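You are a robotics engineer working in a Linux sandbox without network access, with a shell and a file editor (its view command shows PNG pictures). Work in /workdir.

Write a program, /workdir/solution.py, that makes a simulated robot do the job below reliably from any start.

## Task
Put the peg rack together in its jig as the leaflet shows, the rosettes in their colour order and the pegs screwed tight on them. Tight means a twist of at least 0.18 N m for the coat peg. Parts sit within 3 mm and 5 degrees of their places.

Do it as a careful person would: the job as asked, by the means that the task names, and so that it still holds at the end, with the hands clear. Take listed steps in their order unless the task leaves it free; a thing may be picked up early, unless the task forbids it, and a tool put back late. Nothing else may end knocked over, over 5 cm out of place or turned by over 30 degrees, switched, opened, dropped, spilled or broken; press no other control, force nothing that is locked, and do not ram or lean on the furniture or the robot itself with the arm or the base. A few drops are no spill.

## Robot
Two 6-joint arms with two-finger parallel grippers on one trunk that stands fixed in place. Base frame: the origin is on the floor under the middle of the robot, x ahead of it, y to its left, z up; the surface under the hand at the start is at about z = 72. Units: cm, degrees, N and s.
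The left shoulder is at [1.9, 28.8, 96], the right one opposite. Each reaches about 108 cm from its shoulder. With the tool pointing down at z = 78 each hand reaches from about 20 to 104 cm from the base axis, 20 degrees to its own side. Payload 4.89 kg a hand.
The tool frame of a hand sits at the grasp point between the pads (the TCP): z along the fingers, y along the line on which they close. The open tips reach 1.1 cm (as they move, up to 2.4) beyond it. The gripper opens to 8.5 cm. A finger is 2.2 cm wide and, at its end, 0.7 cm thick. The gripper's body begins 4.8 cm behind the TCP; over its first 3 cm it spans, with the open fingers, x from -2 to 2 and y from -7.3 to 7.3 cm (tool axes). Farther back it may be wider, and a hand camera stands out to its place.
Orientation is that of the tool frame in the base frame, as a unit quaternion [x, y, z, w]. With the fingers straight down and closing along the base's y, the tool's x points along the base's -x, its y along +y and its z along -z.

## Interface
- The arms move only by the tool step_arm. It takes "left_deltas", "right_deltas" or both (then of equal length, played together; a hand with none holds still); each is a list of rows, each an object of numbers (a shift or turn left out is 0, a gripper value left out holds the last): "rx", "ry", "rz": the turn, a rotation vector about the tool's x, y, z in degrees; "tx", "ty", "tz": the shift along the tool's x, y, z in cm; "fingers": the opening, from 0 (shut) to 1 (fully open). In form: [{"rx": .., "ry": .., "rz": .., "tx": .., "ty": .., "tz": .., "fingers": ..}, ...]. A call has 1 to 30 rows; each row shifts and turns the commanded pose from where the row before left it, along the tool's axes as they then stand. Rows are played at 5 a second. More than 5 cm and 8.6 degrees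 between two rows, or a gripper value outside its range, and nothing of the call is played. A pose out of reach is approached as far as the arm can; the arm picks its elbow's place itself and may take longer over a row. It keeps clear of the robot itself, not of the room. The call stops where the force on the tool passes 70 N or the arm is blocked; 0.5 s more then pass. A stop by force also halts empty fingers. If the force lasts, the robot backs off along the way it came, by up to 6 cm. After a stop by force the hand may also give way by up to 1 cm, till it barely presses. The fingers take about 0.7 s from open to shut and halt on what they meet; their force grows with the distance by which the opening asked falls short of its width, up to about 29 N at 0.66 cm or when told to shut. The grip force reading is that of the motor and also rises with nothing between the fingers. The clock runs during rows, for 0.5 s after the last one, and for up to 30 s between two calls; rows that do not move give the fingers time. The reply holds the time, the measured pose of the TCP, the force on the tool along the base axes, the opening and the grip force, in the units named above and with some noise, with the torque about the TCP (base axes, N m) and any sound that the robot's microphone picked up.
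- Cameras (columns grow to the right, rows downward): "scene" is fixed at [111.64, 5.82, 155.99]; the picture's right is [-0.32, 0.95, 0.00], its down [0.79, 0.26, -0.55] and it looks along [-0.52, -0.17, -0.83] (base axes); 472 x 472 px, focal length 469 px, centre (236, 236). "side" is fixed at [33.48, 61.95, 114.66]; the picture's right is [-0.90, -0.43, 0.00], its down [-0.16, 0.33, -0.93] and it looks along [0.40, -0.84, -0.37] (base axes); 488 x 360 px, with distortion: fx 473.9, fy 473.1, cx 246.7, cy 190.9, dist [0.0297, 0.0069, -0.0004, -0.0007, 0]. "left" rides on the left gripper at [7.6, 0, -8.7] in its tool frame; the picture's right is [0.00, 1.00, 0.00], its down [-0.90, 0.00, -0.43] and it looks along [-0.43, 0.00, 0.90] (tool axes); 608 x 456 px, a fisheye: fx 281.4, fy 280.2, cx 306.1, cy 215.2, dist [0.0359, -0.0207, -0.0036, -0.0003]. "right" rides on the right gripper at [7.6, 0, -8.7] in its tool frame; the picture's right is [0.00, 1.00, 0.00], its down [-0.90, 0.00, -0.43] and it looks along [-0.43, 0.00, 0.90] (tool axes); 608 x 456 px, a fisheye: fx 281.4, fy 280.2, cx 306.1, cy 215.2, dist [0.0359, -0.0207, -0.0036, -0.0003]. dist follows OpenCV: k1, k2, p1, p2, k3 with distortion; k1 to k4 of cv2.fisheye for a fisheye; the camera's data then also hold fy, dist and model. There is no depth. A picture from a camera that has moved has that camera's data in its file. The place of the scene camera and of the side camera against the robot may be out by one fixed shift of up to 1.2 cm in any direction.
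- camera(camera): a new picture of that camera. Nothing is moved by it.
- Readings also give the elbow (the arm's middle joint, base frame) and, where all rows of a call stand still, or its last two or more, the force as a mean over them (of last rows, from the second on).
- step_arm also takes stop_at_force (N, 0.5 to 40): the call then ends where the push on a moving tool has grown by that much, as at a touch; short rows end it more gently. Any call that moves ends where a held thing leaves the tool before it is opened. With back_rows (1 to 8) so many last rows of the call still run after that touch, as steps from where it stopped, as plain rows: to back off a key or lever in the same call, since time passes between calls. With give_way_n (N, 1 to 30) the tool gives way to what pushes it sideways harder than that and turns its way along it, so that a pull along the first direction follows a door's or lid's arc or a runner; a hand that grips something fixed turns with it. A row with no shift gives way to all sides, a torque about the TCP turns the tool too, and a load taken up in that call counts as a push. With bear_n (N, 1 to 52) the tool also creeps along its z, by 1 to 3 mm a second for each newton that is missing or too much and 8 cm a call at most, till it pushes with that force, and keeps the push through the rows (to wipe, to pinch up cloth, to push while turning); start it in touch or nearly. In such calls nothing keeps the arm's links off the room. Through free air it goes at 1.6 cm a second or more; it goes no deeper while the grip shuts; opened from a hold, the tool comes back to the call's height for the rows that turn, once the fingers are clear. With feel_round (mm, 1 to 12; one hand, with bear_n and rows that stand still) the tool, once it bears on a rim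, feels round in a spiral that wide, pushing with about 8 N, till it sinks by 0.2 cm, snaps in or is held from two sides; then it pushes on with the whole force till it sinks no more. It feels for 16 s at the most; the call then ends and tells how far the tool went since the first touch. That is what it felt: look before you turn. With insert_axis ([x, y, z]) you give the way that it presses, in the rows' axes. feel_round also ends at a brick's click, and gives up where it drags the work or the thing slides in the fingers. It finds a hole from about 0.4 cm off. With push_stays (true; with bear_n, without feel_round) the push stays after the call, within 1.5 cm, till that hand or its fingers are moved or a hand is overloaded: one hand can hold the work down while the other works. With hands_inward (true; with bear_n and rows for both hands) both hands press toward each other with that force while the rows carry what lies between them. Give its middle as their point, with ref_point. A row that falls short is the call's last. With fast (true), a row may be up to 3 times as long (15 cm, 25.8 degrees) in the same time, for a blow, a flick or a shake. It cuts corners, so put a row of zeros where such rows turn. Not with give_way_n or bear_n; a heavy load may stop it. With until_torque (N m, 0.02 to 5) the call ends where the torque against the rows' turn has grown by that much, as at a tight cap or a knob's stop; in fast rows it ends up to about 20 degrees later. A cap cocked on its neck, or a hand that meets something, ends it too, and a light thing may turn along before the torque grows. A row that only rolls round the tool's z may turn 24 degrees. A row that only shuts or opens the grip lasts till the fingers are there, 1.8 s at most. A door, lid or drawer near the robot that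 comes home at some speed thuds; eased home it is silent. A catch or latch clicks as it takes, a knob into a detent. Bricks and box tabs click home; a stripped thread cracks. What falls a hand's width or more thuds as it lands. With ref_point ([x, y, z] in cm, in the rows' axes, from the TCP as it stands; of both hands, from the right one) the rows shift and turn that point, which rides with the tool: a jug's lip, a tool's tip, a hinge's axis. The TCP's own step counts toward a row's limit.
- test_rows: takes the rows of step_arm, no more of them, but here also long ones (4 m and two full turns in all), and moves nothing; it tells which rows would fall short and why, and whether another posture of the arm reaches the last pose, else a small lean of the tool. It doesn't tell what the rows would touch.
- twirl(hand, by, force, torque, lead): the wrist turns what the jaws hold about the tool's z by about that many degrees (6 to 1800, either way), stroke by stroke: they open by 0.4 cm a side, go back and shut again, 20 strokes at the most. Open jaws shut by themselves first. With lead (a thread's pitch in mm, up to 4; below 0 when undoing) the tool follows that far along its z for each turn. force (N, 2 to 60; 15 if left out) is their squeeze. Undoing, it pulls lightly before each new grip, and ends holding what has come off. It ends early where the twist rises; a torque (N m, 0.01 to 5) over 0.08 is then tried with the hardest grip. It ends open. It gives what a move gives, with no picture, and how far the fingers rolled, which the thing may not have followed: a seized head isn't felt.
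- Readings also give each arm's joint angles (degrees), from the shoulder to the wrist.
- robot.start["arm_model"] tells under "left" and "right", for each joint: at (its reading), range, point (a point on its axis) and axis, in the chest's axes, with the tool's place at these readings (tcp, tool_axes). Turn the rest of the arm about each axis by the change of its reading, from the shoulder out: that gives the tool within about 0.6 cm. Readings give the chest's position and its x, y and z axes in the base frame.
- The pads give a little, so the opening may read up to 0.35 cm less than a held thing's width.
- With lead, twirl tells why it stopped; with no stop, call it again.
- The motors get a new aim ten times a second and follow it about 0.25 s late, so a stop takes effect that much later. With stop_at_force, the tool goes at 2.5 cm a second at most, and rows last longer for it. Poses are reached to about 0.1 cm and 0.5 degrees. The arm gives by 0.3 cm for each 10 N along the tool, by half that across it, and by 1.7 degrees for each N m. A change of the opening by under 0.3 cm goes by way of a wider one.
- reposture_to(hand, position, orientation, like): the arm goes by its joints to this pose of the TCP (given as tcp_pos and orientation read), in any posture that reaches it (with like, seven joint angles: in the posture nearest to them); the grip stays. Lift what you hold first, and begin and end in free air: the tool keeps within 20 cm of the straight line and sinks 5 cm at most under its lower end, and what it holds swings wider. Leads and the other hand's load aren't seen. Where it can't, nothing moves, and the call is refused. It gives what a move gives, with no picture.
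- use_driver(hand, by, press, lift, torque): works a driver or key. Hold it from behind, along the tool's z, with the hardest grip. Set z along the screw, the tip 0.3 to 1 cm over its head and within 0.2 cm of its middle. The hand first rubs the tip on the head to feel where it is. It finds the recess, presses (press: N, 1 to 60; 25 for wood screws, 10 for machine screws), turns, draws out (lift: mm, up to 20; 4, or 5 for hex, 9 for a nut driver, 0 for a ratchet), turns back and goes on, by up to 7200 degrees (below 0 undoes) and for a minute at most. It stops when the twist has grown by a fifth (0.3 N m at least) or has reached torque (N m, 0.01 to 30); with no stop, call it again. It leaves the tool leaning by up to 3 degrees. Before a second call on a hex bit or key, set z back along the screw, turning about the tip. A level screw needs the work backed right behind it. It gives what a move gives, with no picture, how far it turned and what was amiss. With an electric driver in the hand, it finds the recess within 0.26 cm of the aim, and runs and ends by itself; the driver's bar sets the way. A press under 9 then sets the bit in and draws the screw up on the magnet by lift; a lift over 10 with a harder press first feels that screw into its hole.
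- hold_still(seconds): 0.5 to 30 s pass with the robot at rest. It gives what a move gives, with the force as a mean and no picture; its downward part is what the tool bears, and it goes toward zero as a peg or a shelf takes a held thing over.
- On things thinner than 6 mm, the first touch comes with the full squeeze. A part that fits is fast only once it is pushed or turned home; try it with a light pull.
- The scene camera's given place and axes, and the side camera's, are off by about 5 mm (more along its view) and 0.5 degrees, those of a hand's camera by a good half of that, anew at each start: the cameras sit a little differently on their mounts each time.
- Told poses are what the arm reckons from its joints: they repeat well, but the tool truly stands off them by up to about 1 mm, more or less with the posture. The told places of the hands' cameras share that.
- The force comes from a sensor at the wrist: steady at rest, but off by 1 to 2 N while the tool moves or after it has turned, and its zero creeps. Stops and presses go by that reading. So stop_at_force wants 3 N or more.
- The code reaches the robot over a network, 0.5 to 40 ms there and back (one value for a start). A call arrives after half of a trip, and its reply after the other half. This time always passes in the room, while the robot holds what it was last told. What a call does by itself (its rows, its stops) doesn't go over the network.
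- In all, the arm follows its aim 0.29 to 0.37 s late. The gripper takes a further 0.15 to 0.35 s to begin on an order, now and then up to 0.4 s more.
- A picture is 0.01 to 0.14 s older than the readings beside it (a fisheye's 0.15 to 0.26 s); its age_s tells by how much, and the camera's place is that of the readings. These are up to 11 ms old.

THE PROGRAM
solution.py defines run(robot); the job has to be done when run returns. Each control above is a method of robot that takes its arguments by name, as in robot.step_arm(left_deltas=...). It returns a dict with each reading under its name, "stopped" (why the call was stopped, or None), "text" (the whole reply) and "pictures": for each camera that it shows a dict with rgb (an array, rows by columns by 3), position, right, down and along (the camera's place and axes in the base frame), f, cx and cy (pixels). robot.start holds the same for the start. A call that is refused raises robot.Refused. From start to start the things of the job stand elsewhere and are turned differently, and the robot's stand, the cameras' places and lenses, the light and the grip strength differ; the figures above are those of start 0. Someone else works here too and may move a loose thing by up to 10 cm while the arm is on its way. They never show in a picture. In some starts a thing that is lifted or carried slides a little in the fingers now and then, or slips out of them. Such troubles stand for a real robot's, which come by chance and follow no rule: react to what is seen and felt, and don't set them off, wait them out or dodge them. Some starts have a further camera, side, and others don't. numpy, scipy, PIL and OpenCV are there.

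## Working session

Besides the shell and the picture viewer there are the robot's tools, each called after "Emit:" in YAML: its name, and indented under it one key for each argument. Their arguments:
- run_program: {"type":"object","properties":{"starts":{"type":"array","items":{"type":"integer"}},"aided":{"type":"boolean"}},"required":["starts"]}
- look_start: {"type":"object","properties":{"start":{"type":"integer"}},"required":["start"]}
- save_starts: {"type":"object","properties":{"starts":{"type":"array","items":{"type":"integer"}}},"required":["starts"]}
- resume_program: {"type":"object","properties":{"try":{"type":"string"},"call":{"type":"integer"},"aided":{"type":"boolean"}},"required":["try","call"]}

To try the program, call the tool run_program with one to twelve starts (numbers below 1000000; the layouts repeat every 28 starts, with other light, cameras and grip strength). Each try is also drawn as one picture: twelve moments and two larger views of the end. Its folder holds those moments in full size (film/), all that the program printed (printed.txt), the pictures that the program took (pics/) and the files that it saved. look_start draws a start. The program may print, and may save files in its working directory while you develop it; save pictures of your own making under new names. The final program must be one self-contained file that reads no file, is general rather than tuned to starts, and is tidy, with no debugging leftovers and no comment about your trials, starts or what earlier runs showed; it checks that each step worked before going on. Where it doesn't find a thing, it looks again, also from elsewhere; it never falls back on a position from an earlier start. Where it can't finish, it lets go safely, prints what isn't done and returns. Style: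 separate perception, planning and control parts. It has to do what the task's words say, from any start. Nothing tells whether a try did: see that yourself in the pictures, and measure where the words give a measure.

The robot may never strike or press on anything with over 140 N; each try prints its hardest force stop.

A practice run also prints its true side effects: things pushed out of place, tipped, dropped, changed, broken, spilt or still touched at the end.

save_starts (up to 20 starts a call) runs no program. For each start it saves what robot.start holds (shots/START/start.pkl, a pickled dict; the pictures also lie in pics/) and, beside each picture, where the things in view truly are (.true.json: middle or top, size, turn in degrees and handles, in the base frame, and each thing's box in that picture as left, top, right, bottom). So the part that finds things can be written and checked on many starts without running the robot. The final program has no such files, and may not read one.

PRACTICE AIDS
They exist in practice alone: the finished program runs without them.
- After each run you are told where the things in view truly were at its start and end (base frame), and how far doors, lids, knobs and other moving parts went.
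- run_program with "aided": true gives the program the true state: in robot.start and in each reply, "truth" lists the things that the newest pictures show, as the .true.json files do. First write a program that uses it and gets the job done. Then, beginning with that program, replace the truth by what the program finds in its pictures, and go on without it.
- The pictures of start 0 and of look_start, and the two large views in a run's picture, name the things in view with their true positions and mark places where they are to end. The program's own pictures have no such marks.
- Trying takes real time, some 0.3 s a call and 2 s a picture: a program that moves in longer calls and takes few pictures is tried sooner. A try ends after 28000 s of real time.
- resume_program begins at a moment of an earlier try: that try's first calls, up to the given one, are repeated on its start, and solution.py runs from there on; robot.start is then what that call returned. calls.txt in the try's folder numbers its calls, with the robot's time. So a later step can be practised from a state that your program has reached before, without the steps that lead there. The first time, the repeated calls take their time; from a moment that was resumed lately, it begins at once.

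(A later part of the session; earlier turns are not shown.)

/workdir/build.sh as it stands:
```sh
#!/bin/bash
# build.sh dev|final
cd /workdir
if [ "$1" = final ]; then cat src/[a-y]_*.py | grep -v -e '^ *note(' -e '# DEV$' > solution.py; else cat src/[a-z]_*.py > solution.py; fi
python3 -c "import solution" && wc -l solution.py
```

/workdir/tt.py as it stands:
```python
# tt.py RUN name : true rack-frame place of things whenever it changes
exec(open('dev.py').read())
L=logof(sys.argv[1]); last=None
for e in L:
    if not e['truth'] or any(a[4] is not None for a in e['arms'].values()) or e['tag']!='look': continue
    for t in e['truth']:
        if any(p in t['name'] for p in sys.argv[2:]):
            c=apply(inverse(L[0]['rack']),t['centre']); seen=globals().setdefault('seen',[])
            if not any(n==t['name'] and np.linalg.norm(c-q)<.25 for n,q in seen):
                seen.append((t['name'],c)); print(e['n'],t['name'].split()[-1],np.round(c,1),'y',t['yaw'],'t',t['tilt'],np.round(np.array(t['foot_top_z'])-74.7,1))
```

```bash
cd /workdir && cat src/f_job.py
```

```text
# ======================================================================================
# The job
# ======================================================================================

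# Where the left hand looks from (x, y, z and yaw in the rack's frame); the right one mirrors it.
SURVEYS = ([(-9, 30, 17, 0), (0, 22, 15, 80), (8, 29, 17, 0), (0, 19, 15, -80), (-8, 14, 19, 0)],
           [(-14, 13, 15, 0), (-13, 24, 14, -40), (-2, 40, 20, 0), (9, 22, 20, -40), (3, 13, 16, 0)])
ROUND_A_SPOT = ((-6, 0), (3, 7), (3, -7))
NEAR_THE_JIG = box(-24, 26, -50, 44, -5, 10)


@dataclass(eq=False)
class Place:
    """Where a part belongs."""
    shape: Shape
    colour: str
    pose: np.ndarray
    entry: float  # how far it sinks between meeting its stud or slot and coming to rest
    part: Part = None
    twist: float = 0.0

    @property
    def done(self):
        return self.part is not None and (self.shape is not PEG or self.twist >= TIGHT)

    def suits(self, part):
        return (part.shape, part.colour) == (self.shape, self.colour)

    def holds(self, part):
        """Whether the part sits here, as far as pictures can tell; a peg may still be loose."""
        off = inverse(self.pose) @ part.pose
        turned_by = tilt_of(off) if self.shape.round else angle_of(off)
        apart = np.linalg.norm(part.middle - self.shape.middle(self.pose))
        return (apart < 1.0 and turned_by < 15) if self.shape is PEG else (apart < 0.4 and turned_by < 6)

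    def receive(self, part):
        self.part, part.pose, part.fitted = part, self.pose, True


class Job:
    def __init__(self, robot):
        self.body = Body(robot)
        self.arms = self.body.arms
        self.bench = Bench(None)
        self.planner = Planner({hand: arm.chain for hand, arm in self.arms.items()}, self.bench)
        self.places = []
        self.misfits = 0  # how many views in a row have not shown the rack in its place

    # ---------------------------------------------------------------- moving about

    def other(self, arm):
        return next(other for other in self.arms.values() if other is not arm)

    def travel(self, ends, opening=None):
        """Takes each arm in `ends` to its pose by a clear way; empty fingers open as asked."""
        for _ in range(3):
            rows = {}
            for arm, end in ends.items():
                way = self.planner.route(arm.hand, arm.pose, end, max(arm.width, opening or 0),
                                         arm.load, 3.0 if arm.load else 4.0)
                rows[arm.hand] = arm.rows(way) + [dict(row) for row in STILL]
                if opening is not None:
                    rows[arm.hand][0].update(fingers_row(opening))
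            if self.body.play(rows):
                raise Trouble("an arm was stopped on its way")
            ends = {arm: end for arm, end in ends.items() if distance(arm.pose, end) > 0.6
                    or angle_of(inverse(end) @ arm.pose) > 2}
            if not ends:
                return
            note("fell short", [six(inverse(end) @ arm.pose) for arm, end in ends.items()])
        raise Trouble("an arm did not get to where it was sent")

    def make_room(self, arm, poses):
        """Sends the other arm to where it is out of the way of these poses."""
        other = self.other(arm)
        self.travel({other: self.planner.standby(other.hand, [arm.pose, *poses])}, FULL_OPENING)

    # ---------------------------------------------------------------- looking

    def snap(self, arm):
        view = self.body.view(arm.hand)
        tones = (self.bench.wood_tone(view), arm.wood, np.median(view.tones, (0, 1)))
        view.wood = arm.wood = next(tone for tone in tones if tone is not None)
        return view

    def look(self, arm):
        """A new view, aligned with the rack by the edges of the back and the jig."""
        view = self.snap(arm)
        _, rack, support = fit_jig([view], self.bench, np.zeros(6), (0.1, 0.1, 0, 0, 0, 0.12))
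        arm.drift = self.bench.rack @ inverse(rack) if support > 0.3 else shift()
        self.misfits = 0 if support > 0.3 else self.misfits + 1
        view.pose = arm.drift @ view.pose
        arm.check_load()
        note("look", arm.hand, support, six(inverse(rack) @ self.bench.rack)[[0, 1, 5]], view=view, job=self)
        if self.misfits >= 3:
            raise Trouble("the rack is not where it was")
        return view

    def survey(self, stations, look):
        """Both hands look from several places; returns each arm's views."""
        views = {arm: [] for arm in self.arms.values()}
        for x, y, z, yaw in stations:
            self.travel({self.arms[hand]: self.planner.viewpoint(hand, x, side * y, z, side * yaw)
                         for hand, side in SIDES.items()}, FULL_OPENING)
            for arm in views:
                views[arm].append(look(arm))
        return views

    def find_rack(self):
        """Finds the rack, and how the hands' cameras sit; returns the views taken for it."""
        views = [self.body.view(*named) for named in self.body.robot.start["pictures"].items()]
        for stations in (SURVEYS[0], SURVEYS[0], SURVEYS[0] + SURVEYS[1]):
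            self.bench.rack = find_jig(views)
            if self.bench.rack is None:
                self.body.play({hand: arm.rows(between(arm.pose, shift(0, 6 * SIDES[hand], 3) @ arm.pose, 3))
                                + STILL for hand, arm in self.arms.items()})
                views = [self.body.view(camera) for camera in ("scene", *SIDES)]
                continue
            taken = self.survey(stations, self.snap)
            views = [view for own in taken.values() for view in own]
            if self.calibrate(taken):
                self.feel_height()
                self.calibrate(taken)
                return views
        raise Trouble("the jig is not to be seen")

    def calibrate(self, views):
        """Fits the cameras' mounts and the rack's pose to each arm's views; True if they fit."""
        fits = {arm: fit_jig(own, self.bench, (0.35, 0.35, 0.35, 0.5, 0.5, 0.5), (0.8, 0.8, 0, 0, 0, 1.2))
                for arm, own in views.items()}
        (_, one, support), (_, two, also) = fits.values()
        note("calibrate", *[(six(m), six(r), round(s, 2)) for m, r, s in fits.values()])
        if min(support, also) < 0.4 or distance(one, two) > 0.5:
            return False
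        for arm, (mount, _, _) in fits.items():
            arm.mount = arm.mount @ mount
        apart = inverse(one) @ two
        self.bench.rack = one @ nudge(np.r_[apart[:3, 3], turn_vector(apart)] / 2)
        return True

    def follow_rack(self):
        """Finds the rack anew if it has been shifted; the parts have mostly gone with it."""
        if self.misfits < 3:
            return
        old, taken = self.bench.rack, self.survey(SURVEYS[0], self.snap)
        rough = find_jig([view for own in taken.values() for view in own])
        if rough is not None:
            self.bench.rack = shift(z=old[2, 3] - rough[2, 3]) @ rough
        if not self.calibrate(taken):
            self.bench.rack = old
            raise Trouble("the back is not to be seen in its jig")
        self.misfits = 0
        for thing in self.places + self.bench.parts:
            if thing.pose is not None and thing.shape is not LEAFLET:
                thing.pose = self.bench.rack @ inverse(old) @ thing.pose

    def feel_height(self):
        """Corrects the rack's height by a light touch of shut fingers on the back."""
        spots = [(0, (hand, self.bench.rack @ shift(1.5, 14 * side, tip_reach(0)) @ DOWN))
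                 for hand, side in SIDES.items()]
        _, choice = cheapest(spots, lambda spot: self.planner.risk(spot[0], shift(z=2) @ spot[1], 0))
        if choice is None:
            raise Trouble("the rack is out of reach")
        arm, touch = self.arms[choice[0]], choice[1]
        self.travel({arm: shift(z=12) @ touch}, 0)
        arm.glide(shift(z=2.5) @ touch)
        if not arm.feel(shift(z=-2.5) @ touch, 0.3):
            raise Trouble("the back is not where it was seen")
        note("height", arm.pose[2, 3] - touch[2, 3])
        self.bench.rack = shift(z=arm.pose[2, 3] - touch[2, 3]) @ self.bench.rack
        arm.glide(shift(z=12) @ touch, 4.0)

    def missing(self):
        return [part for part in self.bench.parts if part.pose is None]

    def review(self, views):
        """Forgets the places of loose parts that the views show to be there no longer."""
        for part in self.bench.loose():
            if part.pose is not None and sum(is_gone(part, v, self.bench) for v in views) > len(views) / 3:
                part.lose()

    def find_missing(self, views, area):
        for (shape, _), group in itertools.groupby(self.missing(), lambda p: (p.shape, p.colour)):
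            parts = list(group)
            if shape is LEAFLET:
                parts[0].pose = find_leaflet(views, self.bench)
            elif shape is SHELF:
                find_shelf(parts[0], views, self.bench)
            else:
                find_parts(parts, views, self.bench, area)

    def search_round(self, spot, height):
        """Looks for the missing parts near a spot, from three sides."""
        x, y, _ = apply(inverse(self.bench.rack), spot)
        arm = self.arms["left" if spot[1] > 0 else "right"]
        stations = [self.planner.viewpoint(arm.hand, x + dx, y + dy, height) for dx, dy in ROUND_A_SPOT]
        self.make_room(arm, stations)
        views = []
        for station in stations:
            self.travel({arm: station}, FULL_OPENING)
            views.append(self.look(arm))
        self.review(views)
        self.find_missing(views, drum(17, -5, 10, x, y).moved(self.bench.rack))

    def follow_clues(self):
        """Looks wherever a small part was last seen, and again from nearer if that leaves doubt."""
        for height in (14, 10):
            for part in self.missing():
                spot, part.last_seen = part.last_seen, None
                if part.pose is None and spot is not None and part.shape is not SHELF:
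                    self.search_round(spot, height)
        for part in self.bench.parts:
            part.last_seen = None

    def search(self, wanted):
        """Looks for parts that have got lost and for the wanted ones; returns those of them found."""
        lost = [part for part in self.missing() if part.last_seen is not None]
        self.follow_clues()
        for stations in SURVEYS[::-1]:
            if any(part.pose is None for part in lost) or all(part.pose is None for part in wanted):
                views = [view for own in self.survey(stations, self.look).values() for view in own]
                self.find_missing(views, NEAR_THE_JIG.moved(self.bench.rack))
                self.follow_clues()
        return [part for part in wanted if part.pose is not None]

    def read_leaflet(self, leaflet):
        """The rosettes' colours from left to right, as the leaflet shows them."""
        arm = self.arms["left"]
        for back, aside in ((9, 0), (7, 3), (12, -3)):
            x, y, z = apply(inverse(self.bench.rack) @ leaflet.pose, SHEET_ROSETTES.mean(0))
            station = self.planner.viewpoint(arm.hand, x - back, y + aside, z + 7, pitch=40)
            self.make_room(arm, [upright(station @ DOWN) @ DOWN])
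            self.travel({arm: station}, FULL_OPENING)
            view = self.snap(arm)
            pose, support = fit_outline(LEAFLET, "paper", leaflet.pose, [view], [], (0.4, 0.4, 0, 0, 0, 1))
            note("sheet", support, six(inverse(leaflet.pose) @ pose), view=view, job=self)
            order = read_colour_order(view, pose if (support or 0) > CLEARLY_SEEN[LEAFLET] else leaflet.pose)
            if order:
                return order
            found = find_leaflet([view], self.bench)
            leaflet.pose = leaflet.pose if found is None else found
        raise Trouble("the colour order cannot be read from the leaflet")

    def measure_grip(self, arm):
        """Sees from both hands how the held part sits in the fingers; returns how far it has slid."""
        part, other = arm.load, self.other(arm)
        self.travel({other: self.planner.lookout(other.hand, arm.pose, arm.width, part)})
        views = [self.look(arm), self.look(other)]
        pose, support = fit_held(part, arm.pose, views, self.bench)
        if support < 0.2:
            raise Trouble(f"the {part} does not show in the fingers as it should")
        slid = np.linalg.norm(apply(pose, part.shape.skin) - apply(part.pose, part.shape.skin), axis=1).max()
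        part.pose, arm.grip = pose, inverse(pose) @ arm.pose
        return slid

    # ---------------------------------------------------------------- assembling

    def approach(self, arm, transfer):
        """Goes over a part, and takes a close look at whether it is still where it was seen."""
        part = transfer.part
        tool = part.pose @ transfer.grip
        self.make_room(arm, [tool, transfer.goal @ transfer.grip])
        self.travel({arm: backed_off(tool, HOVER)}, transfer.width + FINGER_ROOM)
        view = self.look(arm)
        pose, support = refit(part, part.pose, [view], self.bench, 0.2)
        if (support or 0) < FAINTLY_SEEN:
            pose, support = refit(part, part.pose, [view, self.look(self.other(arm))], self.bench, 0.2)
        note("relook", part, support, six(inverse(part.pose) @ pose))
        if (support or 0) < FAINTLY_SEEN or distance(pose, part.pose) > 0.6:
            part.lose()
        else:
            part.pose = pose
        self.review([view])
        for lost in self.missing():
            if lost.last_seen is not None:
                raise Trouble(f"the {lost} is not where it was")

    def bring(self, arm, goal, entry):
        """Carries the held part to just over its goal, allowing for how it has slid in the fingers."""
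        part = arm.load
        beside_brackets = shift(x=1.6 if part.shape is SHELF else 0)
        for _ in range(3):
            self.travel({arm: shift(z=entry + 1.6) @ goal @ beside_brackets @ arm.grip})
            if self.measure_grip(arm) < 0.4:
                break
        entering = shift(z=max(entry / 2, part.shape.drop + 0.5)) @ goal @ arm.grip
        if not self.planner.possible(arm.hand, entering, arm.width, part):
            raise Trouble(f"the {part} has slid too far in the fingers")

    def set_down(self, arm, spot):
        """Stands the held part on a free spot, or in its groove, and sees where it has come to rest."""
        part, entry = arm.load, 0.0 if arm.load.shape.round else 1.7
        self.bring(arm, spot, entry)
        if entry:
            arm.seat(spot, entry)
        else:
            arm.glide(shift(z=1.0) @ spot @ arm.grip, 1.0)
            arm.feel(shift(z=-0.8) @ spot @ arm.grip, 0.2)
        arm.release()
        part.pose, support = refit(part, spot, [self.look(arm)], self.bench, 0.3)
        note("set down", support, six(inverse(spot) @ part.pose))
        if (support or 0) < 0.25:
            part.lose()

    def insert(self, arm, place, goal):
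        """Puts the held part in its place, and checks the result."""
        part = arm.load
        rest = shift(z=THREAD if part.shape is PEG else 0) @ goal
        for _ in range(3):
            self.bring(arm, rest, place.entry)
            if arm.seat(rest, place.entry):
                break
            arm.glide(shift(z=place.entry + 1.6 - arm.height_over(rest)) @ arm.pose)
        else:
            raise Trouble(f"the {part} does not go into its place")
        if part.shape is PEG:
            self.screw_on(arm, part, place)
            return
        arm.release()
        views = [self.look(arm), self.look(self.other(arm))]
        part.pose, support = fit_outline(part.shape, part.colour, place.pose, views,
                                         self.bench.solids(but=[part]), (0.1, 0.1, 0.15, 1, 1, 1))
        note("placed", part, support, six(inverse(place.pose) @ part.pose))
        if (support or 0) > 0.2 and place.holds(part):
            place.receive(part)
        else:
            part.lose()
        self.review(views[:1])

    def screw_on(self, arm, peg, place):
        """With the fingers round a peg that stands on its stud, screws it tight."""
        peg.lose()  # until it binds, it may still come off
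        place.twist = arm.screw(place.pose)
        place.receive(peg)
        print(f"A peg is screwed on with {place.twist:.2f} N m.")
        self.review([self.look(arm)])

    def advance(self, place, parts):
        """Takes the next step toward filling a place with one of these parts."""
        part = next((part for part in parts if place.holds(part)), None)
        if part and part.shape is not PEG:
            place.receive(part)
            return
        transfer = self.planner.transfer([part] if part else parts, place.pose)
        if transfer is None:
            for part in parts:
                part.lose()
            raise Trouble(f"there is no way to take hold of a {part}")
        note("==== transfer", transfer.part, self.planner.cost, transfer.hand, transfer.final, six(inverse(self.bench.rack) @ transfer.part.pose @ transfer.grip @ DOWN), six(inverse(self.bench.rack) @ transfer.goal @ transfer.grip @ DOWN))
        arm = self.arms[transfer.hand]
        self.approach(arm, transfer)
        if part:
            arm.feel(part.pose @ transfer.grip, 0.5)
            self.screw_on(arm, part, place)
            return
        self.planner.failed.append(transfer.part.pose @ transfer.grip)
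        arm.grasp(transfer.part, transfer.grip, transfer.width)
        self.planner.failed.pop()
        arm.lift()
        if transfer.final:
            self.insert(arm, place, transfer.goal)
        else:
            self.set_down(arm, transfer.goal)

    def let_go(self):
        """Sets down whatever is held, on a free spot if one is in reach, and lifts the hands."""
        for arm in self.arms.values():
            part = arm.load
            if part:
                tool = self.planner.refuge(arm.hand, part, arm.grip, arm.width)
                if tool is not None:
                    self.make_room(arm, [arm.pose, tool])
                    self.travel({arm: shift(z=3) @ tool})
                arm.feel(shift(z=-14) @ arm.pose, 0.3)
                arm.release()
                part.lose()
            low = self.bench.rack[2, 3] + 10 - arm.pose[2, 3]
            if low > 1:
                arm.set_fingers(arm.width + 0.8)
                arm.glide(backed_off(arm.pose, low))

    def fill(self, place):
        """Works at a place until its part sits in it, starting over after any trouble."""
        vain_searches = 0
        for _ in range(12):
            try:
                self.let_go()
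                self.follow_rack()
                parts = self.search([part for part in self.bench.loose() if place.suits(part)])
                if parts:
                    self.advance(place, parts)
                vain_searches += not parts
            except Trouble as trouble:
                print(f"Trouble: {trouble}.")
                note("trouble", str(trouble), job=self)
            if place.part:
                return
            if vain_searches == 2:
                break
        raise Trouble(f"the {place.shape.name} could not be {'found' if vain_searches else 'fitted'}")

    def take_stock(self):
        """Finds the rack and the parts round it; returns the leaflet."""
        views = self.find_rack()
        leaflet = Part(LEAFLET, "paper")
        self.bench.parts += ([Part(SHELF, "wood"), leaflet] + [Part(BRACKET, "ply") for _ in BRACKET_YS]
                             + [Part(PEG, "peg") for _ in STUD_YS] + [Part(ROSETTE, hue) for hue in HUES])
        self.find_missing(views, NEAR_THE_JIG.moved(self.bench.rack))
        return leaflet

    def assemble(self):
        leaflet = self.take_stock()
        if not self.search([leaflet]):
            raise Trouble("the leaflet is not to be seen")
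        for part in self.missing():
            self.search([part])
        rack = self.bench.rack
        self.places = (
            [Place(ROSETTE, colour, rack @ shift(STUD_X, y), STUD_TOP)
             for colour, y in zip(self.read_leaflet(leaflet), STUD_YS)][::-1]
            + [Place(PEG, "peg", rack @ shift(STUD_X, y, ROSETTE.height), STUD_TOP - ROSETTE.height - THREAD)
               for y in STUD_YS]
            + [Place(BRACKET, "ply", rack @ shift(BRACKET_X, y, -TAB), TAB) for y in BRACKET_YS]
            + [Place(SHELF, "wood", rack @ shift(SHELF_X, 0, -TAB), TAB)])
        for place in self.places:
            self.fill(place)

    def withdraw(self):
        """Ends with empty hands, well clear of the rack."""
        if self.bench.rack is not None:
            self.let_go()
            self.travel({self.arms[hand]: self.planner.viewpoint(hand, -14, 30 * side, 22)
                         for hand, side in SIDES.items()}, FULL_OPENING)
            note("end", job=self)

    def report(self):
        undone = [str(Part(place.shape, place.colour)) for place in self.places if not place.done]
        if not self.places:
            print("Not done: no part is fitted.")
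        elif undone:
            print("Not done: " + ", ".join(undone) + ".")
        else:
            print("The rack is assembled.")


def run(robot):
    job = Job(robot)
    for stage in (job.assemble, job.withdraw):
        try:
            stage()
        except (Trouble, robot.Refused) as trouble:
            print(f"Giving up: {trouble}.")
    job.report()
```

```bash
cd /workdir && rm -rf tmp/src_v023 && cp -r src tmp/src_v023 && ./build.sh dev && sed 's/WHICH/{"rosette": 1, "peg": 2, "bracket": 1, "shelf": 1}/' drop.py >> solution.py && python3 -c "import solution" && ls; cat lg.sh; df -h . | tail -1
```

```text
1864 solution.py
base.py
build.sh
cam.py
dev.py
drop.py
ed.py
fp.py
lg.sh
lt.py
ov.py
ovr.py
pics
runs
shots
solution.py
src
st.py
start0
t_cal.py
t_cal2.py
t_col.py
t_f.py
t_flat.py
t_held.py
t_l.py
t_lf.py
t_mc.py
t_o.py
t_o2.py
t_p.py
t_sep.py
t_shelf.py
t_v.py
t_x.py
tmp
tools.py
tt.py
#!/bin/bash
# lg.sh run pattern
grep -E "${2:-.}" runs/$1/notes.txt | grep -v "] look" | sed 's/  */ /g; s/\[ /[/g; s/ \]/]/g; s/reply the [a-z]* tool went since the first touch/went/; s/| stopped in row 3 ([a-z]* hand): it sank and bears again, or is held from two sides/sank/; s/true-believed/tb/; s/reply stopped in row \([0-9]*\) ([a-z]* hand): the torque grew by the amount asked/TQ\1/; s/-0\. /0 /g; s/ 0\. / 0 /g' | cut -c1-${3:-170}
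/dev/vda        252G  6.0G   76G   8% /
```

Emit:
run_program:
  starts: [410,411,412,413,414,415,416,417]
  aided: true

```text
start 410: the program ran to its end; ended at 1049 s after 538 calls; force stops 0; side effects: none; picture: runs/023_start410/film.png
truly, at the start (base frame, cm): red rosette middle [69.5, 39.0, 74.3], turned -90.0 degrees; yellow rosette middle [57.5, 39.0, 74.3], turned -90.0 degrees; green rosette middle [75.5, 39.0, 74.3], turned -90.0 degrees; blue rosette middle [63.5, 39.0, 74.3], turned -90.0 degrees; shelf bracket middle [56.5, 21.0, 76.5], turned -90.0 degrees; shelf bracket middle [56.5, 12.0, 76.5], turned -90.0 degrees; shelf bracket middle [56.5, 3.0, 76.5], turned -90.0 degrees; rack shelf middle [78.3, 12.0, 77.1], turned -90.0 degrees; coat peg middle [55.2, -19.5, 75.7], turned -175.0 degrees; coat peg middle [60.5, -18.0, 75.7], turned 77.0 degrees; coat peg middle [53.6, -4.4, 75.7], turned -156.0 degrees; coat peg middle [77.1, -19.6, 75.7], turned -31.0 degrees; sanding block middle [80.0, 51.5, 73.5], turned -2.0 degrees; small scrubbing brush middle [79.5, 59.3, 73.7], turned 2.0 degrees; rack back middle [68.5, 12.0, 74.7], turned -90.0 degrees; rack jig middle [66.5, 12.0, 73.3], turned -90.0 degrees
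truly, at the end (base frame, cm): red rosette middle [65.7, 25.6, 75.1], turned -90.0 degrees; yellow rosette middle [65.7, 17.4, 75.1], turned -92.0 degrees; green rosette middle [65.7, 6.4, 75.1], turned -90.0 degrees; blue rosette middle [65.7, -1.5, 75.1], turned -91.0 degrees; shelf bracket middle [69.7, -6.0, 76.9], turned 0.0 degrees; shelf bracket middle [69.7, 30.0, 76.9], turned 1.0 degrees; shelf bracket middle [69.7, 12.0, 76.9], turned 0.0 degrees; rack shelf middle [72.7, 12.0, 77.5], turned -90.0 degrees; coat peg middle [65.7, 6.5, 78.3], turned 170.0 degrees; coat peg middle [65.7, 17.5, 78.3], turned 63.0 degrees; coat peg middle [65.7, 25.5, 78.3], turned -170.0 degrees; coat peg middle [65.7, -1.5, 78.3], turned -48.0 degrees; sanding block middle [80.0, 51.5, 73.5], turned -2.0 degrees; small scrubbing brush middle [79.5, 59.3, 73.7], turned 2.0 degrees; tin of wax middle [80.5, -38.0, 74.0], turned -90.0 degrees; rack back middle [68.5, 12.0, 74.7], turned -90.0 degrees
truly, parts that move: mist button slides from 0 (shut) to 5 (open) mm: -0 at the start, -0 to -0 on the way, -0 at the end
Trouble: the blue rosette slipped out of the fingers.
Trouble: the peg slipped out of the fingers.
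Trouble: the peg does not show in the fingers as it should.
Trouble: the peg does not show in the fingers as it should.
A peg is screwed on with 0.22 N m.
Trouble: the peg slipped out of the fingers.
A peg is screwed on with 0.24 N m.
A peg is screwed on with 0.22 N m.
A peg is screwed on with 0.22 N m.
Trouble: the bracket slipped out of the fingers.
Trouble: the bracket slipped out of the fingers.
Trouble: an arm was stopped on its way.
Trouble: the shelf slipped out of the fingers.
The rack is assembled.
MB 322 cpu 119 clock 1048.7 pics 127

start 411: the program ran to its end; ended at 949 s after 458 calls; force stops 0; side effects: none; picture: runs/023_start411/film.png
truly, at the start (base frame, cm): red rosette middle [74.5, 34.0, 74.3], turned -90.0 degrees; yellow rosette middle [62.5, 34.0, 74.3], turned -90.0 degrees; green rosette middle [80.5, 34.0, 74.3], turned -90.0 degrees; blue rosette middle [68.5, 34.0, 74.3], turned -90.0 degrees; shelf bracket middle [61.5, 16.0, 76.5], turned -90.0 degrees; shelf bracket middle [61.5, 7.0, 76.5], turned -90.0 degrees; shelf bracket middle [61.5, -2.0, 76.5], turned -90.0 degrees; rack shelf middle [83.3, 7.0, 77.1], turned -90.0 degrees; coat peg middle [75.3, -24.7, 75.7], turned 35.0 degrees; coat peg middle [64.2, -23.8, 75.7], turned -91.0 degrees; coat peg middle [63.1, -17.0, 75.7], turned 23.0 degrees; coat peg middle [84.2, -20.6, 75.7], turned -172.0 degrees; rack back middle [73.5, 7.0, 74.7], turned -90.0 degrees; rack jig middle [71.5, 7.0, 73.3], turned -90.0 degrees; sanding block middle [85.0, 46.5, 73.5], turned -2.0 degrees; small scrubbing brush middle [84.5, 54.3, 73.7], turned 2.0 degrees
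truly, at the end (base frame, cm): red rosette middle [70.8, 20.5, 75.1], turned -91.0 degrees; yellow rosette middle [70.7, 12.5, 75.1], turned -105.0 degrees; green rosette middle [70.7, 1.5, 75.1], turned -88.0 degrees; blue rosette middle [70.8, -6.5, 75.1], turned -88.0 degrees; shelf bracket middle [74.7, -11.0, 76.9], turned 0.0 degrees; shelf bracket middle [74.8, 25.0, 76.9], turned 1.0 degrees; shelf bracket middle [74.8, 7.0, 76.9], turned 0.0 degrees; rack shelf middle [77.7, 7.1, 77.5], turned -90.0 degrees; coat peg middle [70.8, 1.5, 78.3], turned 21.0 degrees; coat peg middle [70.8, 12.5, 78.3], turned -107.0 degrees; coat peg middle [70.8, 20.5, 78.3], turned 8.0 degrees; coat peg middle [70.8, -6.5, 78.3], turned 104.0 degrees; sanding block middle [85.0, 46.5, 73.5], turned -2.0 degrees; small scrubbing brush middle [84.5, 54.3, 73.7], turned 2.0 degrees; tin of wax middle [85.5, -43.0, 74.0], turned -90.0 degrees; rack back middle [73.6, 7.0, 74.7], turned -90.0 degrees
truly, parts that move: mist button slides from 0 (shut) to 5 (open) mm: -0 at the start, -0 to -0 on the way, -0 at the end
Trouble: the blue rosette slipped out of the fingers.
Trouble: the peg slipped out of the fingers.
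A peg is screwed on with 0.28 N m.
Trouble: the peg slipped out of the fingers.
A peg is screwed on with 0.28 N m.
A peg is screwed on with 0.28 N m.
Trouble: the peg is not where it was.
A peg is screwed on with 0.28 N m.
Trouble: the bracket slipped out of the fingers.
The rack is assembled.
MB 337 cpu 160 clock 949.0 pics 119

start 412: the program ran to its end; ended at 968 s after 508 calls; force stops 0; side effects: none; picture: runs/023_start412/film.png
truly, at the start (base frame, cm): red rosette middle [84.5, 19.0, 74.3], turned -90.0 degrees; yellow rosette middle [72.5, 19.0, 74.3], turned -90.0 degrees; green rosette middle [90.5, 19.0, 74.3], turned -90.0 degrees; blue rosette middle [78.5, 19.0, 74.3], turned -90.0 degrees; shelf bracket middle [71.5, 1.0, 76.5], turned -90.0 degrees; shelf bracket middle [71.5, -8.0, 76.5], turned -90.0 degrees; shelf bracket middle [71.5, -17.0, 76.5], turned -90.0 degrees; rack shelf middle [93.3, -8.0, 77.1], turned -90.0 degrees; coat peg middle [72.2, -31.6, 75.7], turned -132.0 degrees; coat peg middle [88.6, -42.8, 73.2], turned -144.0 degrees; coat peg middle [70.5, -25.5, 75.7], turned 26.0 degrees; coat peg middle [90.5, -35.0, 75.7], turned -90.0 degrees; rack back middle [83.5, -8.0, 74.7], turned -90.0 degrees; rack jig middle [81.5, -8.0, 73.3], turned -90.0 degrees; sanding block middle [95.0, 31.5, 73.5], turned -2.0 degrees; small scrubbing brush middle [94.5, 39.3, 73.7], turned 2.0 degrees
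truly, at the end (base frame, cm): red rosette middle [80.8, 5.4, 75.1], turned -90.0 degrees; yellow rosette middle [80.9, -2.6, 75.1], turned -92.0 degrees; green rosette middle [80.9, -13.6, 75.1], turned -90.0 degrees; blue rosette middle [80.9, -21.6, 75.1], turned -89.0 degrees; shelf bracket middle [84.8, -26.1, 76.9], turned 0.0 degrees; shelf bracket middle [84.8, 9.9, 76.9], turned 0.0 degrees; shelf bracket middle [84.8, -8.1, 76.9], turned 0.0 degrees; rack shelf middle [87.8, -8.1, 77.5], turned -90.0 degrees; coat peg middle [80.8, -2.6, 78.3], turned -150.0 degrees; coat peg middle [80.9, -21.6, 78.3], turned 95.0 degrees; coat peg middle [80.8, 5.4, 78.3], turned -25.0 degrees; coat peg middle [80.8, -13.6, 78.3], turned -106.0 degrees; sanding block middle [95.0, 31.5, 73.5], turned -2.0 degrees; small scrubbing brush middle [94.5, 39.3, 73.7], turned 2.0 degrees; tin of wax middle [95.5, -58.0, 74.0], turned -90.0 degrees; rack back middle [83.6, -8.1, 74.7], turned -90.0 degrees
Trouble: the blue rosette slipped out of the fingers.
Trouble: the peg slipped out of the fingers.
A peg is screwed on with 0.28 N m.
Trouble: the peg slipped out of the fingers.
A peg is screwed on with 0.28 N m.
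A peg is screwed on with 0.28 N m.
A peg is screwed on with 0.26 N m.
Trouble: the bracket slipped out of the fingers.
Trouble: the shelf slipped out of the fingers.
The rack is assembled.
MB 398 cpu 155 clock 968.2 pics 139

start 413: the program ran to its end; ended at 989 s after 500 calls; force stops 0; side effects: none; picture: runs/023_start413/film.png
truly, at the start (base frame, cm): red rosette middle [69.5, 19.0, 74.3], turned -90.0 degrees; yellow rosette middle [57.5, 19.0, 74.3], turned -90.0 degrees; green rosette middle [75.5, 19.0, 74.3], turned -90.0 degrees; blue rosette middle [63.5, 19.0, 74.3], turned -90.0 degrees; shelf bracket middle [56.5, 1.0, 76.5], turned -90.0 degrees; shelf bracket middle [56.5, -8.0, 76.5], turned -90.0 degrees; shelf bracket middle [56.5, -17.0, 76.5], turned -90.0 degrees; rack shelf middle [78.3, -8.0, 77.1], turned -90.0 degrees; coat peg middle [61.3, -34.0, 75.7], turned -170.0 degrees; coat peg middle [52.1, -12.1, 74.8], turned -149.0 degrees; coat peg middle [62.4, -42.8, 73.2], turned 178.0 degrees; coat peg middle [77.7, -31.6, 75.7], turned 6.0 degrees; small scrubbing brush middle [79.5, 39.3, 73.7], turned 2.0 degrees; sanding block middle [80.0, 31.5, 73.5], turned -2.0 degrees; rack back middle [68.5, -8.0, 74.7], turned -90.0 degrees; sponge middle [79.5, 47.2, 73.6]
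truly, at the end (base frame, cm): red rosette middle [65.8, 5.5, 75.1], turned -91.0 degrees; yellow rosette middle [65.7, -2.5, 75.1], turned -75.0 degrees; green rosette middle [65.7, -13.5, 75.1], turned -75.0 degrees; blue rosette middle [65.8, -21.4, 75.1], turned -73.0 degrees; shelf bracket middle [69.7, -26.0, 76.9], turned 0.0 degrees; shelf bracket middle [69.7, 10.0, 76.9], turned 0.0 degrees; shelf bracket middle [69.7, -8.0, 76.9], turned 0.0 degrees; rack shelf middle [72.7, -8.0, 77.5], turned -90.0 degrees; coat peg middle [65.8, -21.5, 78.3], turned -112.0 degrees; coat peg middle [65.7, 5.5, 78.3], turned -169.0 degrees; coat peg middle [65.8, -13.5, 78.3], turned 46.0 degrees; coat peg middle [65.7, -2.5, 78.3], turned -68.0 degrees; sanding block middle [80.0, 31.5, 73.5], turned -2.0 degrees; small scrubbing brush middle [79.5, 39.3, 73.7], turned 2.0 degrees; tin of wax middle [80.5, -58.0, 74.0], turned -90.0 degrees; rack back middle [68.5, -8.0, 74.7], turned -90.0 degrees
truly, parts that move: mist button slides from 0 (shut) to 5 (open) mm: -0 at the start, -0 to -0 on the way, -0 at the end
Trouble: the blue rosette slipped out of the fingers.
Trouble: the green rosette slipped out of the fingers.
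Trouble: the peg slipped out of the fingers.
A peg is screwed on with 0.28 N m.
Trouble: the peg slipped out of the fingers.
A peg is screwed on with 0.28 N m.
A peg is screwed on with 0.28 N m.
A peg is screwed on with 0.28 N m.
Trouble: the bracket slipped out of the fingers.
The rack is assembled.
MB 340 cpu 155 clock 989.5 pics 127

start 414: the program ran to its end; ended at 819 s after 417 calls; force stops 0; side effects: none; picture: runs/023_start414/film.png
truly, at the start (base frame, cm): red rosette middle [64.5, 34.0, 74.3], turned -90.0 degrees; yellow rosette middle [52.5, 34.0, 74.3], turned -90.0 degrees; green rosette middle [70.5, 34.0, 74.3], turned -90.0 degrees; blue rosette middle [58.5, 34.0, 74.3], turned -90.0 degrees; shelf bracket middle [51.5, 16.0, 76.5], turned -90.0 degrees; shelf bracket middle [51.5, 7.0, 76.5], turned -90.0 degrees; shelf bracket middle [51.5, -2.0, 76.5], turned -90.0 degrees; rack shelf middle [73.3, 7.0, 77.1], turned -90.0 degrees; coat peg middle [50.9, -15.4, 75.7], turned 76.0 degrees; coat peg middle [53.5, -20.9, 75.7], turned 38.0 degrees; coat peg middle [65.7, -23.6, 75.7], turned -32.0 degrees; coat peg middle [79.2, -11.7, 74.8], turned -2.0 degrees; sanding block middle [75.0, 46.5, 73.5], turned -2.0 degrees; rack back middle [63.5, 7.0, 74.7], turned -90.0 degrees; rack jig middle [61.5, 7.0, 73.3], turned -90.0 degrees; small scrubbing brush middle [74.5, 54.3, 73.7], turned 2.0 degrees
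truly, at the end (base frame, cm): red rosette middle [60.7, 20.4, 75.1], turned -91.0 degrees; yellow rosette middle [60.7, 12.4, 75.1], turned -92.0 degrees; green rosette middle [60.7, 1.4, 75.1], turned -91.0 degrees; blue rosette middle [60.8, -6.7, 75.1], turned -91.0 degrees; shelf bracket middle [64.7, -11.1, 76.9], turned 0.0 degrees; shelf bracket middle [64.7, 24.9, 76.9], turned 0.0 degrees; shelf bracket middle [64.7, 6.9, 76.9], turned 0.0 degrees; rack shelf middle [67.7, 6.9, 77.5], turned -90.0 degrees; coat peg middle [60.7, 20.4, 78.3], turned 57.0 degrees; coat peg middle [60.7, 1.4, 78.3], turned 27.0 degrees; coat peg middle [60.7, -6.6, 78.3], turned -47.0 degrees; coat peg middle [60.7, 12.4, 78.3], turned -20.0 degrees; sanding block middle [75.0, 46.5, 73.5], turned -2.0 degrees; small scrubbing brush middle [74.5, 54.3, 73.7], turned 2.0 degrees; tin of wax middle [75.5, -43.0, 74.0], turned -90.0 degrees; rack back middle [63.5, 6.9, 74.7], turned -90.0 degrees
truly, parts that move: mist button slides from 0 (shut) to 5 (open) mm: -0 at the start, -0 to -0 on the way, -0 at the end; spray cleaner trigger turns from 0 (shut) to 20 (open) degrees: -0 at the start, -0 to -0 on the way, -0 at the end
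Trouble: the blue rosette slipped out of the fingers.
Trouble: the peg slipped out of the fingers.
A peg is screwed on with 0.28 N m.
Trouble: the peg slipped out of the fingers.
A peg is screwed on with 0.28 N m.
A peg is screwed on with 0.28 N m.
A peg is screwed on with 0.28 N m.
Trouble: the bracket slipped out of the fingers.
Trouble: the fingers did not close on the bracket.
Trouble: the shelf slipped out of the fingers.
The rack is assembled.
MB 290 cpu 97 clock 819.0 pics 102

start 415: the program ran to its end; ended at 854 s after 438 calls; force stops 0; side effects: none; picture: runs/023_start415/film.png
truly, at the start (base frame, cm): red rosette middle [69.5, 29.0, 74.3], turned -90.0 degrees; yellow rosette middle [57.5, 29.0, 74.3], turned -90.0 degrees; green rosette middle [75.5, 29.0, 74.3], turned -90.0 degrees; blue rosette middle [63.5, 29.0, 74.3], turned -90.0 degrees; shelf bracket middle [56.5, 11.0, 76.5], turned -90.0 degrees; shelf bracket middle [56.5, 2.0, 76.5], turned -90.0 degrees; shelf bracket middle [56.5, -7.0, 76.5], turned -90.0 degrees; rack shelf middle [78.3, 2.0, 77.1], turned -90.0 degrees; coat peg middle [54.8, -24.2, 75.7], turned 59.0 degrees; coat peg middle [56.6, -31.0, 74.8], turned -50.0 degrees; coat peg middle [59.5, -13.3, 75.7], turned -72.0 degrees; coat peg middle [75.0, -36.4, 74.8], turned 148.0 degrees; rack back middle [68.5, 2.0, 74.7], turned -90.0 degrees; rack jig middle [66.5, 2.0, 73.3], turned -90.0 degrees; sanding block middle [80.0, 41.5, 73.5], turned -2.0 degrees; small scrubbing brush middle [79.5, 49.3, 73.7], turned 2.0 degrees
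truly, at the end (base frame, cm): red rosette middle [65.8, 15.4, 75.1], turned -77.0 degrees; yellow rosette middle [65.8, 7.4, 75.1], turned -94.0 degrees; green rosette middle [65.8, -3.6, 75.1], turned -91.0 degrees; blue rosette middle [65.8, -11.5, 75.1], turned -89.0 degrees; shelf bracket middle [69.8, -16.1, 76.9], turned 0.0 degrees; shelf bracket middle [69.8, 19.9, 76.9], turned 0.0 degrees; shelf bracket middle [69.8, 1.9, 76.9], turned 0.0 degrees; rack shelf middle [72.7, 1.9, 77.5], turned -90.0 degrees; coat peg middle [65.8, 7.4, 78.3], turned 42.0 degrees; coat peg middle [65.8, -3.6, 78.3], turned -68.0 degrees; coat peg middle [65.8, 15.4, 78.3], turned -59.0 degrees; coat peg middle [65.8, -11.6, 78.3], turned 133.0 degrees; sanding block middle [80.0, 41.5, 73.5], turned -2.0 degrees; small scrubbing brush middle [79.5, 49.3, 73.7], turned 2.0 degrees; tin of wax middle [80.5, -48.0, 74.0], turned -90.0 degrees; rack jig middle [66.5, 2.0, 73.3], turned -90.0 degrees
Trouble: the blue rosette slipped out of the fingers.
Trouble: the peg slipped out of the fingers.
A peg is screwed on with 0.24 N m.
Trouble: the peg slipped out of the fingers.
A peg is screwed on with 0.24 N m.
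A peg is screwed on with 0.24 N m.
A peg is screwed on with 0.26 N m.
Trouble: the bracket slipped out of the fingers.
Trouble: the shelf slipped out of the fingers.
The rack is assembled.
MB 290 cpu 106 clock 854.0 pics 101

start 416: the program ran to its end; ended at 1159 s after 471 calls; force stops 0; side effects: pr bracket0 on the floor; picture: runs/023_start416/film.png
truly, at the start (base frame, cm): red rosette middle [84.5, 24.0, 74.3], turned -90.0 degrees; yellow rosette middle [72.5, 24.0, 74.3], turned -90.0 degrees; green rosette middle [90.5, 24.0, 74.3], turned -90.0 degrees; blue rosette middle [78.5, 24.0, 74.3], turned -90.0 degrees; shelf bracket middle [71.5, 6.0, 76.5], turned -90.0 degrees; shelf bracket middle [71.5, -3.0, 76.5], turned -90.0 degrees; shelf bracket middle [71.5, -12.0, 76.5], turned -90.0 degrees; rack shelf middle [93.3, -3.0, 77.1], turned -90.0 degrees; coat peg middle [73.4, -33.9, 75.7], turned -54.0 degrees; coat peg middle [83.6, -36.0, 74.8], turned 111.0 degrees; coat peg middle [73.0, -26.8, 75.7], turned 177.0 degrees; coat peg middle [92.6, -30.9, 75.7], turned -45.0 degrees; tin of wax middle [95.5, -53.0, 74.0], turned -90.0 degrees; rack jig middle [81.5, -3.0, 73.3], turned -90.0 degrees; rack back middle [83.5, -3.0, 74.7], turned -90.0 degrees
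truly, at the end (base frame, cm): red rosette middle [80.7, 10.5, 75.1], turned -90.0 degrees; yellow rosette middle [80.7, 2.5, 75.1], turned -91.0 degrees; green rosette middle [80.7, -8.5, 75.1], turned -91.0 degrees; blue rosette middle [80.7, -16.4, 75.1], turned 171.0 degrees; shelf bracket middle [46.0, 16.9, 0.4], turned 163.0 degrees; shelf bracket middle [84.6, 15.0, 76.9], turned 0.0 degrees; shelf bracket middle [84.6, -3.0, 76.9], turned 0.0 degrees; rack shelf middle [93.3, -3.0, 77.1], turned -90.0 degrees; coat peg middle [80.7, 2.5, 78.3], turned -69.0 degrees; coat peg middle [80.6, -8.5, 78.3], turned 95.0 degrees; coat peg middle [80.7, 10.5, 78.3], turned 157.0 degrees; coat peg middle [91.2, -18.1, 74.4], turned 9.0 degrees; rack back middle [83.4, -3.0, 74.7], turned -90.0 degrees; rack jig middle [81.5, -3.0, 73.3], turned -90.0 degrees; rack leaflet middle [105.1, 4.0, 86.2], turned -91.0 degrees; sanding block middle [95.0, 36.5, 73.5], turned -2.0 degrees
truly, parts that move: mist button slides from 0 (shut) to 5 (open) mm: -0 at the start, -0 to -0 on the way, -0 at the end
Trouble: the blue rosette slipped out of the fingers.
Trouble: the peg slipped out of the fingers.
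A peg is screwed on with 0.28 N m.
Trouble: the peg slipped out of the fingers.
A peg is screwed on with 0.26 N m.
A peg is screwed on with 0.28 N m.
Trouble: there is no way to take hold of a peg.
Trouble: there is no way to take hold of a peg.
Trouble: there is no way to take hold of a peg.
Trouble: there is no way to take hold of a peg.
Trouble: there is no way to take hold of a peg.
Trouble: there is no way to take hold of a peg.
Trouble: there is no way to take hold of a peg.
Trouble: there is no way to take hold of a peg.
Trouble: there is no way to take hold of a peg.
Trouble: there is no way to take hold of a peg.
Trouble: there is no way to take hold of a peg.
Trouble: there is no way to take hold of a peg.
SKIP the peg could not be fitted
Trouble: the bracket slipped out of the fingers.
Traceback (most recent call last):
  File "solution.py", line 1224, in view
    view = View(picture or self.robot.camera(camera=camera)["pictures"][camera])
                           ~~~~~~~~~~~~~~~~~^^^^^^^^^^^^^^^
  File "solution.py", line 1856, in camera
    if DEV["pics"] > 150: raise RuntimeError("too many pictures")
                          ^^^^^^^^^^^^^^^^^^^^^^^^^^^^^^^^^^^^^^^
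RuntimeError: too many pictures
MB 408 cpu 452 clock 1159.0 pics 151

start 417: the program ran to its end; ended at 889 s after 480 calls; force stops 0; side effects: none; picture: runs/023_start417/film.png
truly, at the start (base frame, cm): red rosette middle [69.5, 34.0, 74.3], turned -90.0 degrees; yellow rosette middle [57.5, 34.0, 74.3], turned -90.0 degrees; green rosette middle [75.5, 34.0, 74.3], turned -90.0 degrees; blue rosette middle [63.5, 34.0, 74.3], turned -90.0 degrees; shelf bracket middle [56.5, 16.0, 76.5], turned -90.0 degrees; shelf bracket middle [56.5, 7.0, 76.5], turned -90.0 degrees; shelf bracket middle [56.5, -2.0, 76.5], turned -90.0 degrees; rack shelf middle [78.3, 7.0, 77.1], turned -90.0 degrees; coat peg middle [53.4, -14.9, 75.7], turned -117.0 degrees; coat peg middle [58.9, -10.5, 75.7], turned 82.0 degrees; coat peg middle [62.7, -24.9, 75.7], turned 40.0 degrees; coat peg middle [73.1, -15.8, 75.7], turned 82.0 degrees; sanding block middle [80.0, 46.5, 73.5], turned -2.0 degrees; rack back middle [68.5, 7.0, 74.7], turned -90.0 degrees; rack jig middle [66.5, 7.0, 73.3], turned -90.0 degrees; small scrubbing brush middle [79.5, 54.3, 73.7], turned 2.0 degrees
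truly, at the end (base frame, cm): red rosette middle [65.8, 20.5, 75.1], turned -90.0 degrees; yellow rosette middle [65.8, 12.5, 75.1], turned -92.0 degrees; green rosette middle [65.8, 1.5, 75.1], turned -90.0 degrees; blue rosette middle [65.8, -6.5, 75.1], turned -89.0 degrees; shelf bracket middle [68.5, -11.1, 77.1], turned -99.0 degrees; shelf bracket middle [69.8, 25.0, 76.9], turned 0.0 degrees; shelf bracket middle [69.8, 7.0, 76.9], turned 0.0 degrees; rack shelf middle [72.7, 7.0, 77.5], turned -90.0 degrees; coat peg middle [65.8, 1.5, 78.3], turned -133.0 degrees; coat peg middle [65.8, 20.5, 78.3], turned 97.0 degrees; coat peg middle [65.8, -6.5, 78.3], turned 26.0 degrees; coat peg middle [65.8, 12.5, 78.3], turned 64.0 degrees; sanding block middle [80.0, 46.5, 73.5], turned -2.0 degrees; small scrubbing brush middle [79.5, 54.3, 73.7], turned 2.0 degrees; tin of wax middle [80.5, -43.0, 74.0], turned -90.0 degrees; rack back middle [68.6, 7.0, 74.7], turned -90.0 degrees
truly, parts that move: mist button slides from 0 (shut) to 5 (open) mm: -0 at the start, -0 to -0 on the way, -0 at the end
Trouble: the blue rosette slipped out of the fingers.
Trouble: the peg slipped out of the fingers.
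A peg is screwed on with 0.28 N m.
Trouble: the peg slipped out of the fingers.
A peg is screwed on with 0.28 N m.
A peg is screwed on with 0.28 N m.
A peg is screwed on with 0.28 N m.
Trouble: the bracket slipped out of the fingers.
Trouble: the shelf slipped out of the fingers.
The rack is assembled.
MB 421 cpu 141 clock 889.5 pics 148
```

```bash
cd /workdir && ./lg.sh 023_start417 . 200 | sed -n '/DROP bracket/,$p' | head -120; python3 tt.py 023_start417 bracket | tail -30
```

```text
[282 p60 558s] DROP bracket 13 20
[283 p60 564s] reply heard: thud
[283 p60 564s] trouble the bracket slipped out of the fingers
[290 p63 570s] find bracket 0.22 [5.7 16.08 3.81] 11.61
[327 p86 621s] ==== transfer bracket 0.91 left True [-12.01 -0.81 4.6 0 0 -90.35] [2.05 18. 5. 0 0 -0.]
[330 p87 637s] relook bracket 0.48 [-0.02 -0.06 0 0. 0 0.32] | tb [-0.09 -0.1 -0.] tilt 0
[333 p87 641s] gripped bracket 0.93 [-0.03 0.01 0 -0.24 -0.24 0.02]
[338 p89 650s] held bracket 0.32 [0.04 0.04 -0.02 -0.15 -0.07 0.15] | tb [-0.06 -0.05 -0.03] tilt 0
[340 p89 653s] seat touch True 0.02
[343 p91 656s] placed bracket 0.4 [-0.01 -0.04 -0.16 -0.37 0.27 -0.03] | tb [-0.07 -0.08 0.16] tilt 0
[343 p91 656s] ==== transfer bracket 0.77 right True [-11.97 -9.79 4.6 0 0 -90.03] [2.05 0 5. 0 0 -0.]
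[346 p92 665s] relook bracket 0.49 [0.04 -0.09 0 0 0 -0.32] | tb [-0.12 -0.12 -0.] tilt 0
[349 p92 669s] gripped bracket 0.88 [0.03 0 0.07 0.08 -0.08 0.11]
[354 p94 677s] held bracket 0.29 [-0.04 -0.01 -0.06 -0.38 -0.02 0.19] | tb [0.05 -0.03 0.08] tilt 0
[356 p94 680s] seat touch True 1.18
[357 p94 682s] seat borne [-0.07 -0.01 0.01 0.15 0.32 0.3]
[360 p96 684s] placed bracket 0.46 [-0.07 0 0.01 0.12 0.27 0.64] | tb [0. 0 -0.01] tilt 0
[375 p106 697s] find bracket 0.23 [6.55 15.79 2.53] 110.85
[382 p109 714s] find bracket 0.21 [1.33 1.51 3.6] 0.0
[397 p119 734s] find bracket 0.3 [5.32 15.57 3.6] 0.0
[397 p119 734s] ==== transfer bracket 8.98 left False [6.42 15.65 4.8 0 0. 4.01] [-12. 1.1 3. 0 0 90.]
[400 p120 749s] relook bracket 0.42 [-0.19 0 0 0 0 -0.39] | tb [1.17 0.13 -1.2] tilt 114
[403 p120 754s] gripped bracket 0.88 [-0.01 0.02 0.05 0.12 -0.11 0.21]
[408 p122 761s] held bracket 0.22 [-0.07 0.03 -0.01 0.22 0.17 0.17] | tb [-0.08 0.83 -1.09] tilt 114
[410 p122 763s] seat touch True 2.97
[411 p122 764s] seat borne [-0.01 0.08 2.97 0.22 0.16 0.33]
[412 p122 770s] went: [-0.13, -0.2, -1.83] sank
[412 p122 770s] seat felt [0.33 -0.02 1.17 0.71 -1.63 -0.4]
[414 p123 772s] set down 0.38 [0.35 -0.11 0 0. 0 -0.06]
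[414 p123 772s] ==== transfer bracket 0.89 right True [-12.11 -1.15 4.6 0 0 -90.06] [2.05 -18. 5. 0 0 -0.]
[417 p124 783s] relook bracket 0.48 [0.21 0.06 0 0. 0 0.02] | tb [0.01 -0.25 -1.2] tilt 90
[420 p124 788s] gripped bracket 0.93 [0.02 0.02 -0.08 -0.32 -0.32 0.25]
[425 p126 796s] held bracket 0.2 [0.02 0.03 -0.03 0.16 0.22 0.07] | tb [-0.06 -0.12 -1.22] tilt 90
[425 p126 796s] held bracket 0.27 [0.2 0.04 1.61 0.3 5.96 -0.07] | tb [-0.06 -0.12 -1.22] tilt 90
[429 p128 799s] held bracket 0.29 [0.04 0.03 -0.02 0.51 0.36 -0.26] | tb [0.28 -0.16 0.3] tilt 96
[429 p128 799s] held bracket 0.34 [0.07 0.02 0.42 0.5 6.6 -0.33] | tb [0.28 -0.16 0.3] tilt 96
[433 p130 802s] held bracket 0.35 [0.02 0.02 0.07 0.45 0.13 -0.05] | tb [0.6 -0.18 0.69] tilt 102
[435 p130 805s] seat touch True 0.21
[438 p132 808s] placed bracket 0.35 [0.11 -0.01 -0.08 -0.19 0.21 -1.36] | tb [0.24 -0.1 0.28] tilt 90
[438 p132 808s] ==== transfer shelf 2.07 right True [9.84 -2.61 5.8 0 0 -90.] [4.2 -2.6 6.2 0 0 -90.]
[441 p133 814s] relook shelf 0.34 [-0.03 0 0 0. 0 -0.] | tb [-0.14 -0.08 -0.] tilt 0
[444 p133 818s] gripped shelf 0.88 [-0.05 -0.08 -0.06 0.16 0.16 0.14]
[445 p133 819s] DROP shelf 0 7
[446 p133 822s] trouble the shelf slipped out of the fingers
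[461 p143 834s] ridge 0.81 [3.59 -0.18 5.36 -0.06]
[461 p143 834s] leans (-32, 0.48) (-32, 0.48) (-32, 0.47) (44, 0.18) (45, 0.18)
[461 p143 834s] find shelf 0.48 [5.78 -0.09 1.96 0.02 -32.07 -0.29]
[461 p143 834s] ==== transfer shelf 7.75 right True [4. -3.68 4.76 -42.24 -6.3 79.22] [4.2 -3.59 6.11 -18.82 18.82 88.56]
[464 p144 851s] relook shelf 0.4 [-0.05 -0.05 0.01 -0.25 1.07 -0.35] | tb [-0.08 -0.1 0.04] tilt 31
[467 p144 856s] gripped shelf 0.93 [0. -0.01 -0.05 -0.24 -0.17 -0.1]
[472 p146 861s] held shelf 0.38 [-0.01 0 0.07 -0.23 0.19 -0.1] | tb [0.07 -0.14 -0.07] tilt 1
[474 p146 864s] seat touch True 1.34
[475 p146 866s] seat borne [-0.03 0.04 0.82 0.3 0.37 -0.21]
[476 p146 884s] went: [-0.12, 0.0, -0.09]
[476 p146 884s] seat felt [0.1 -0.01 -0.11 -0.02 -0.88 -1.44]
[479 p148 886s] placed shelf 0.5 [-0.07 -0.05 -0.02 -0.18 0.47 -0.13] | tb [-0.06 0.04 0.02] tilt 0
[480 p148 890s] end
25 bracket [-12.    9.    1.8] y -90.0 t 0 [-1.8  5.4]
25 bracket [-12.    0.    1.8] y -90.0 t 0 [-1.8  5.4]
25 bracket [-12.   -9.    1.8] y -90.0 t 0 [-1.8  5.4]
286 bracket [ 6.5 16.   2.4] y 180.0 t 113 [-1.2  6.1]
342 bracket [ 1.3 18.   2.2] y 0.0 t 0 [-1.4  5.8]
359 bracket [1.3 0.1 2.2] y 1.0 t 0 [-1.4  5.8]
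414 bracket [-12.   -0.5   0.6] y 78.0 t 90 [-1.8  3. ]
437 bracket [  1.7 -18.    2.4] y -93.0 t 90 [0.  4.8]
448 bracket [  0.7 -18.    2.4] y -87.0 t 90 [0.  4.8]
448 bracket [1.1 0.  2.4] y 0.0 t 4 [-1.4  6.1]
478 bracket [  0.  -18.1   2.4] y -99.0 t 90 [0.  4.8]
```

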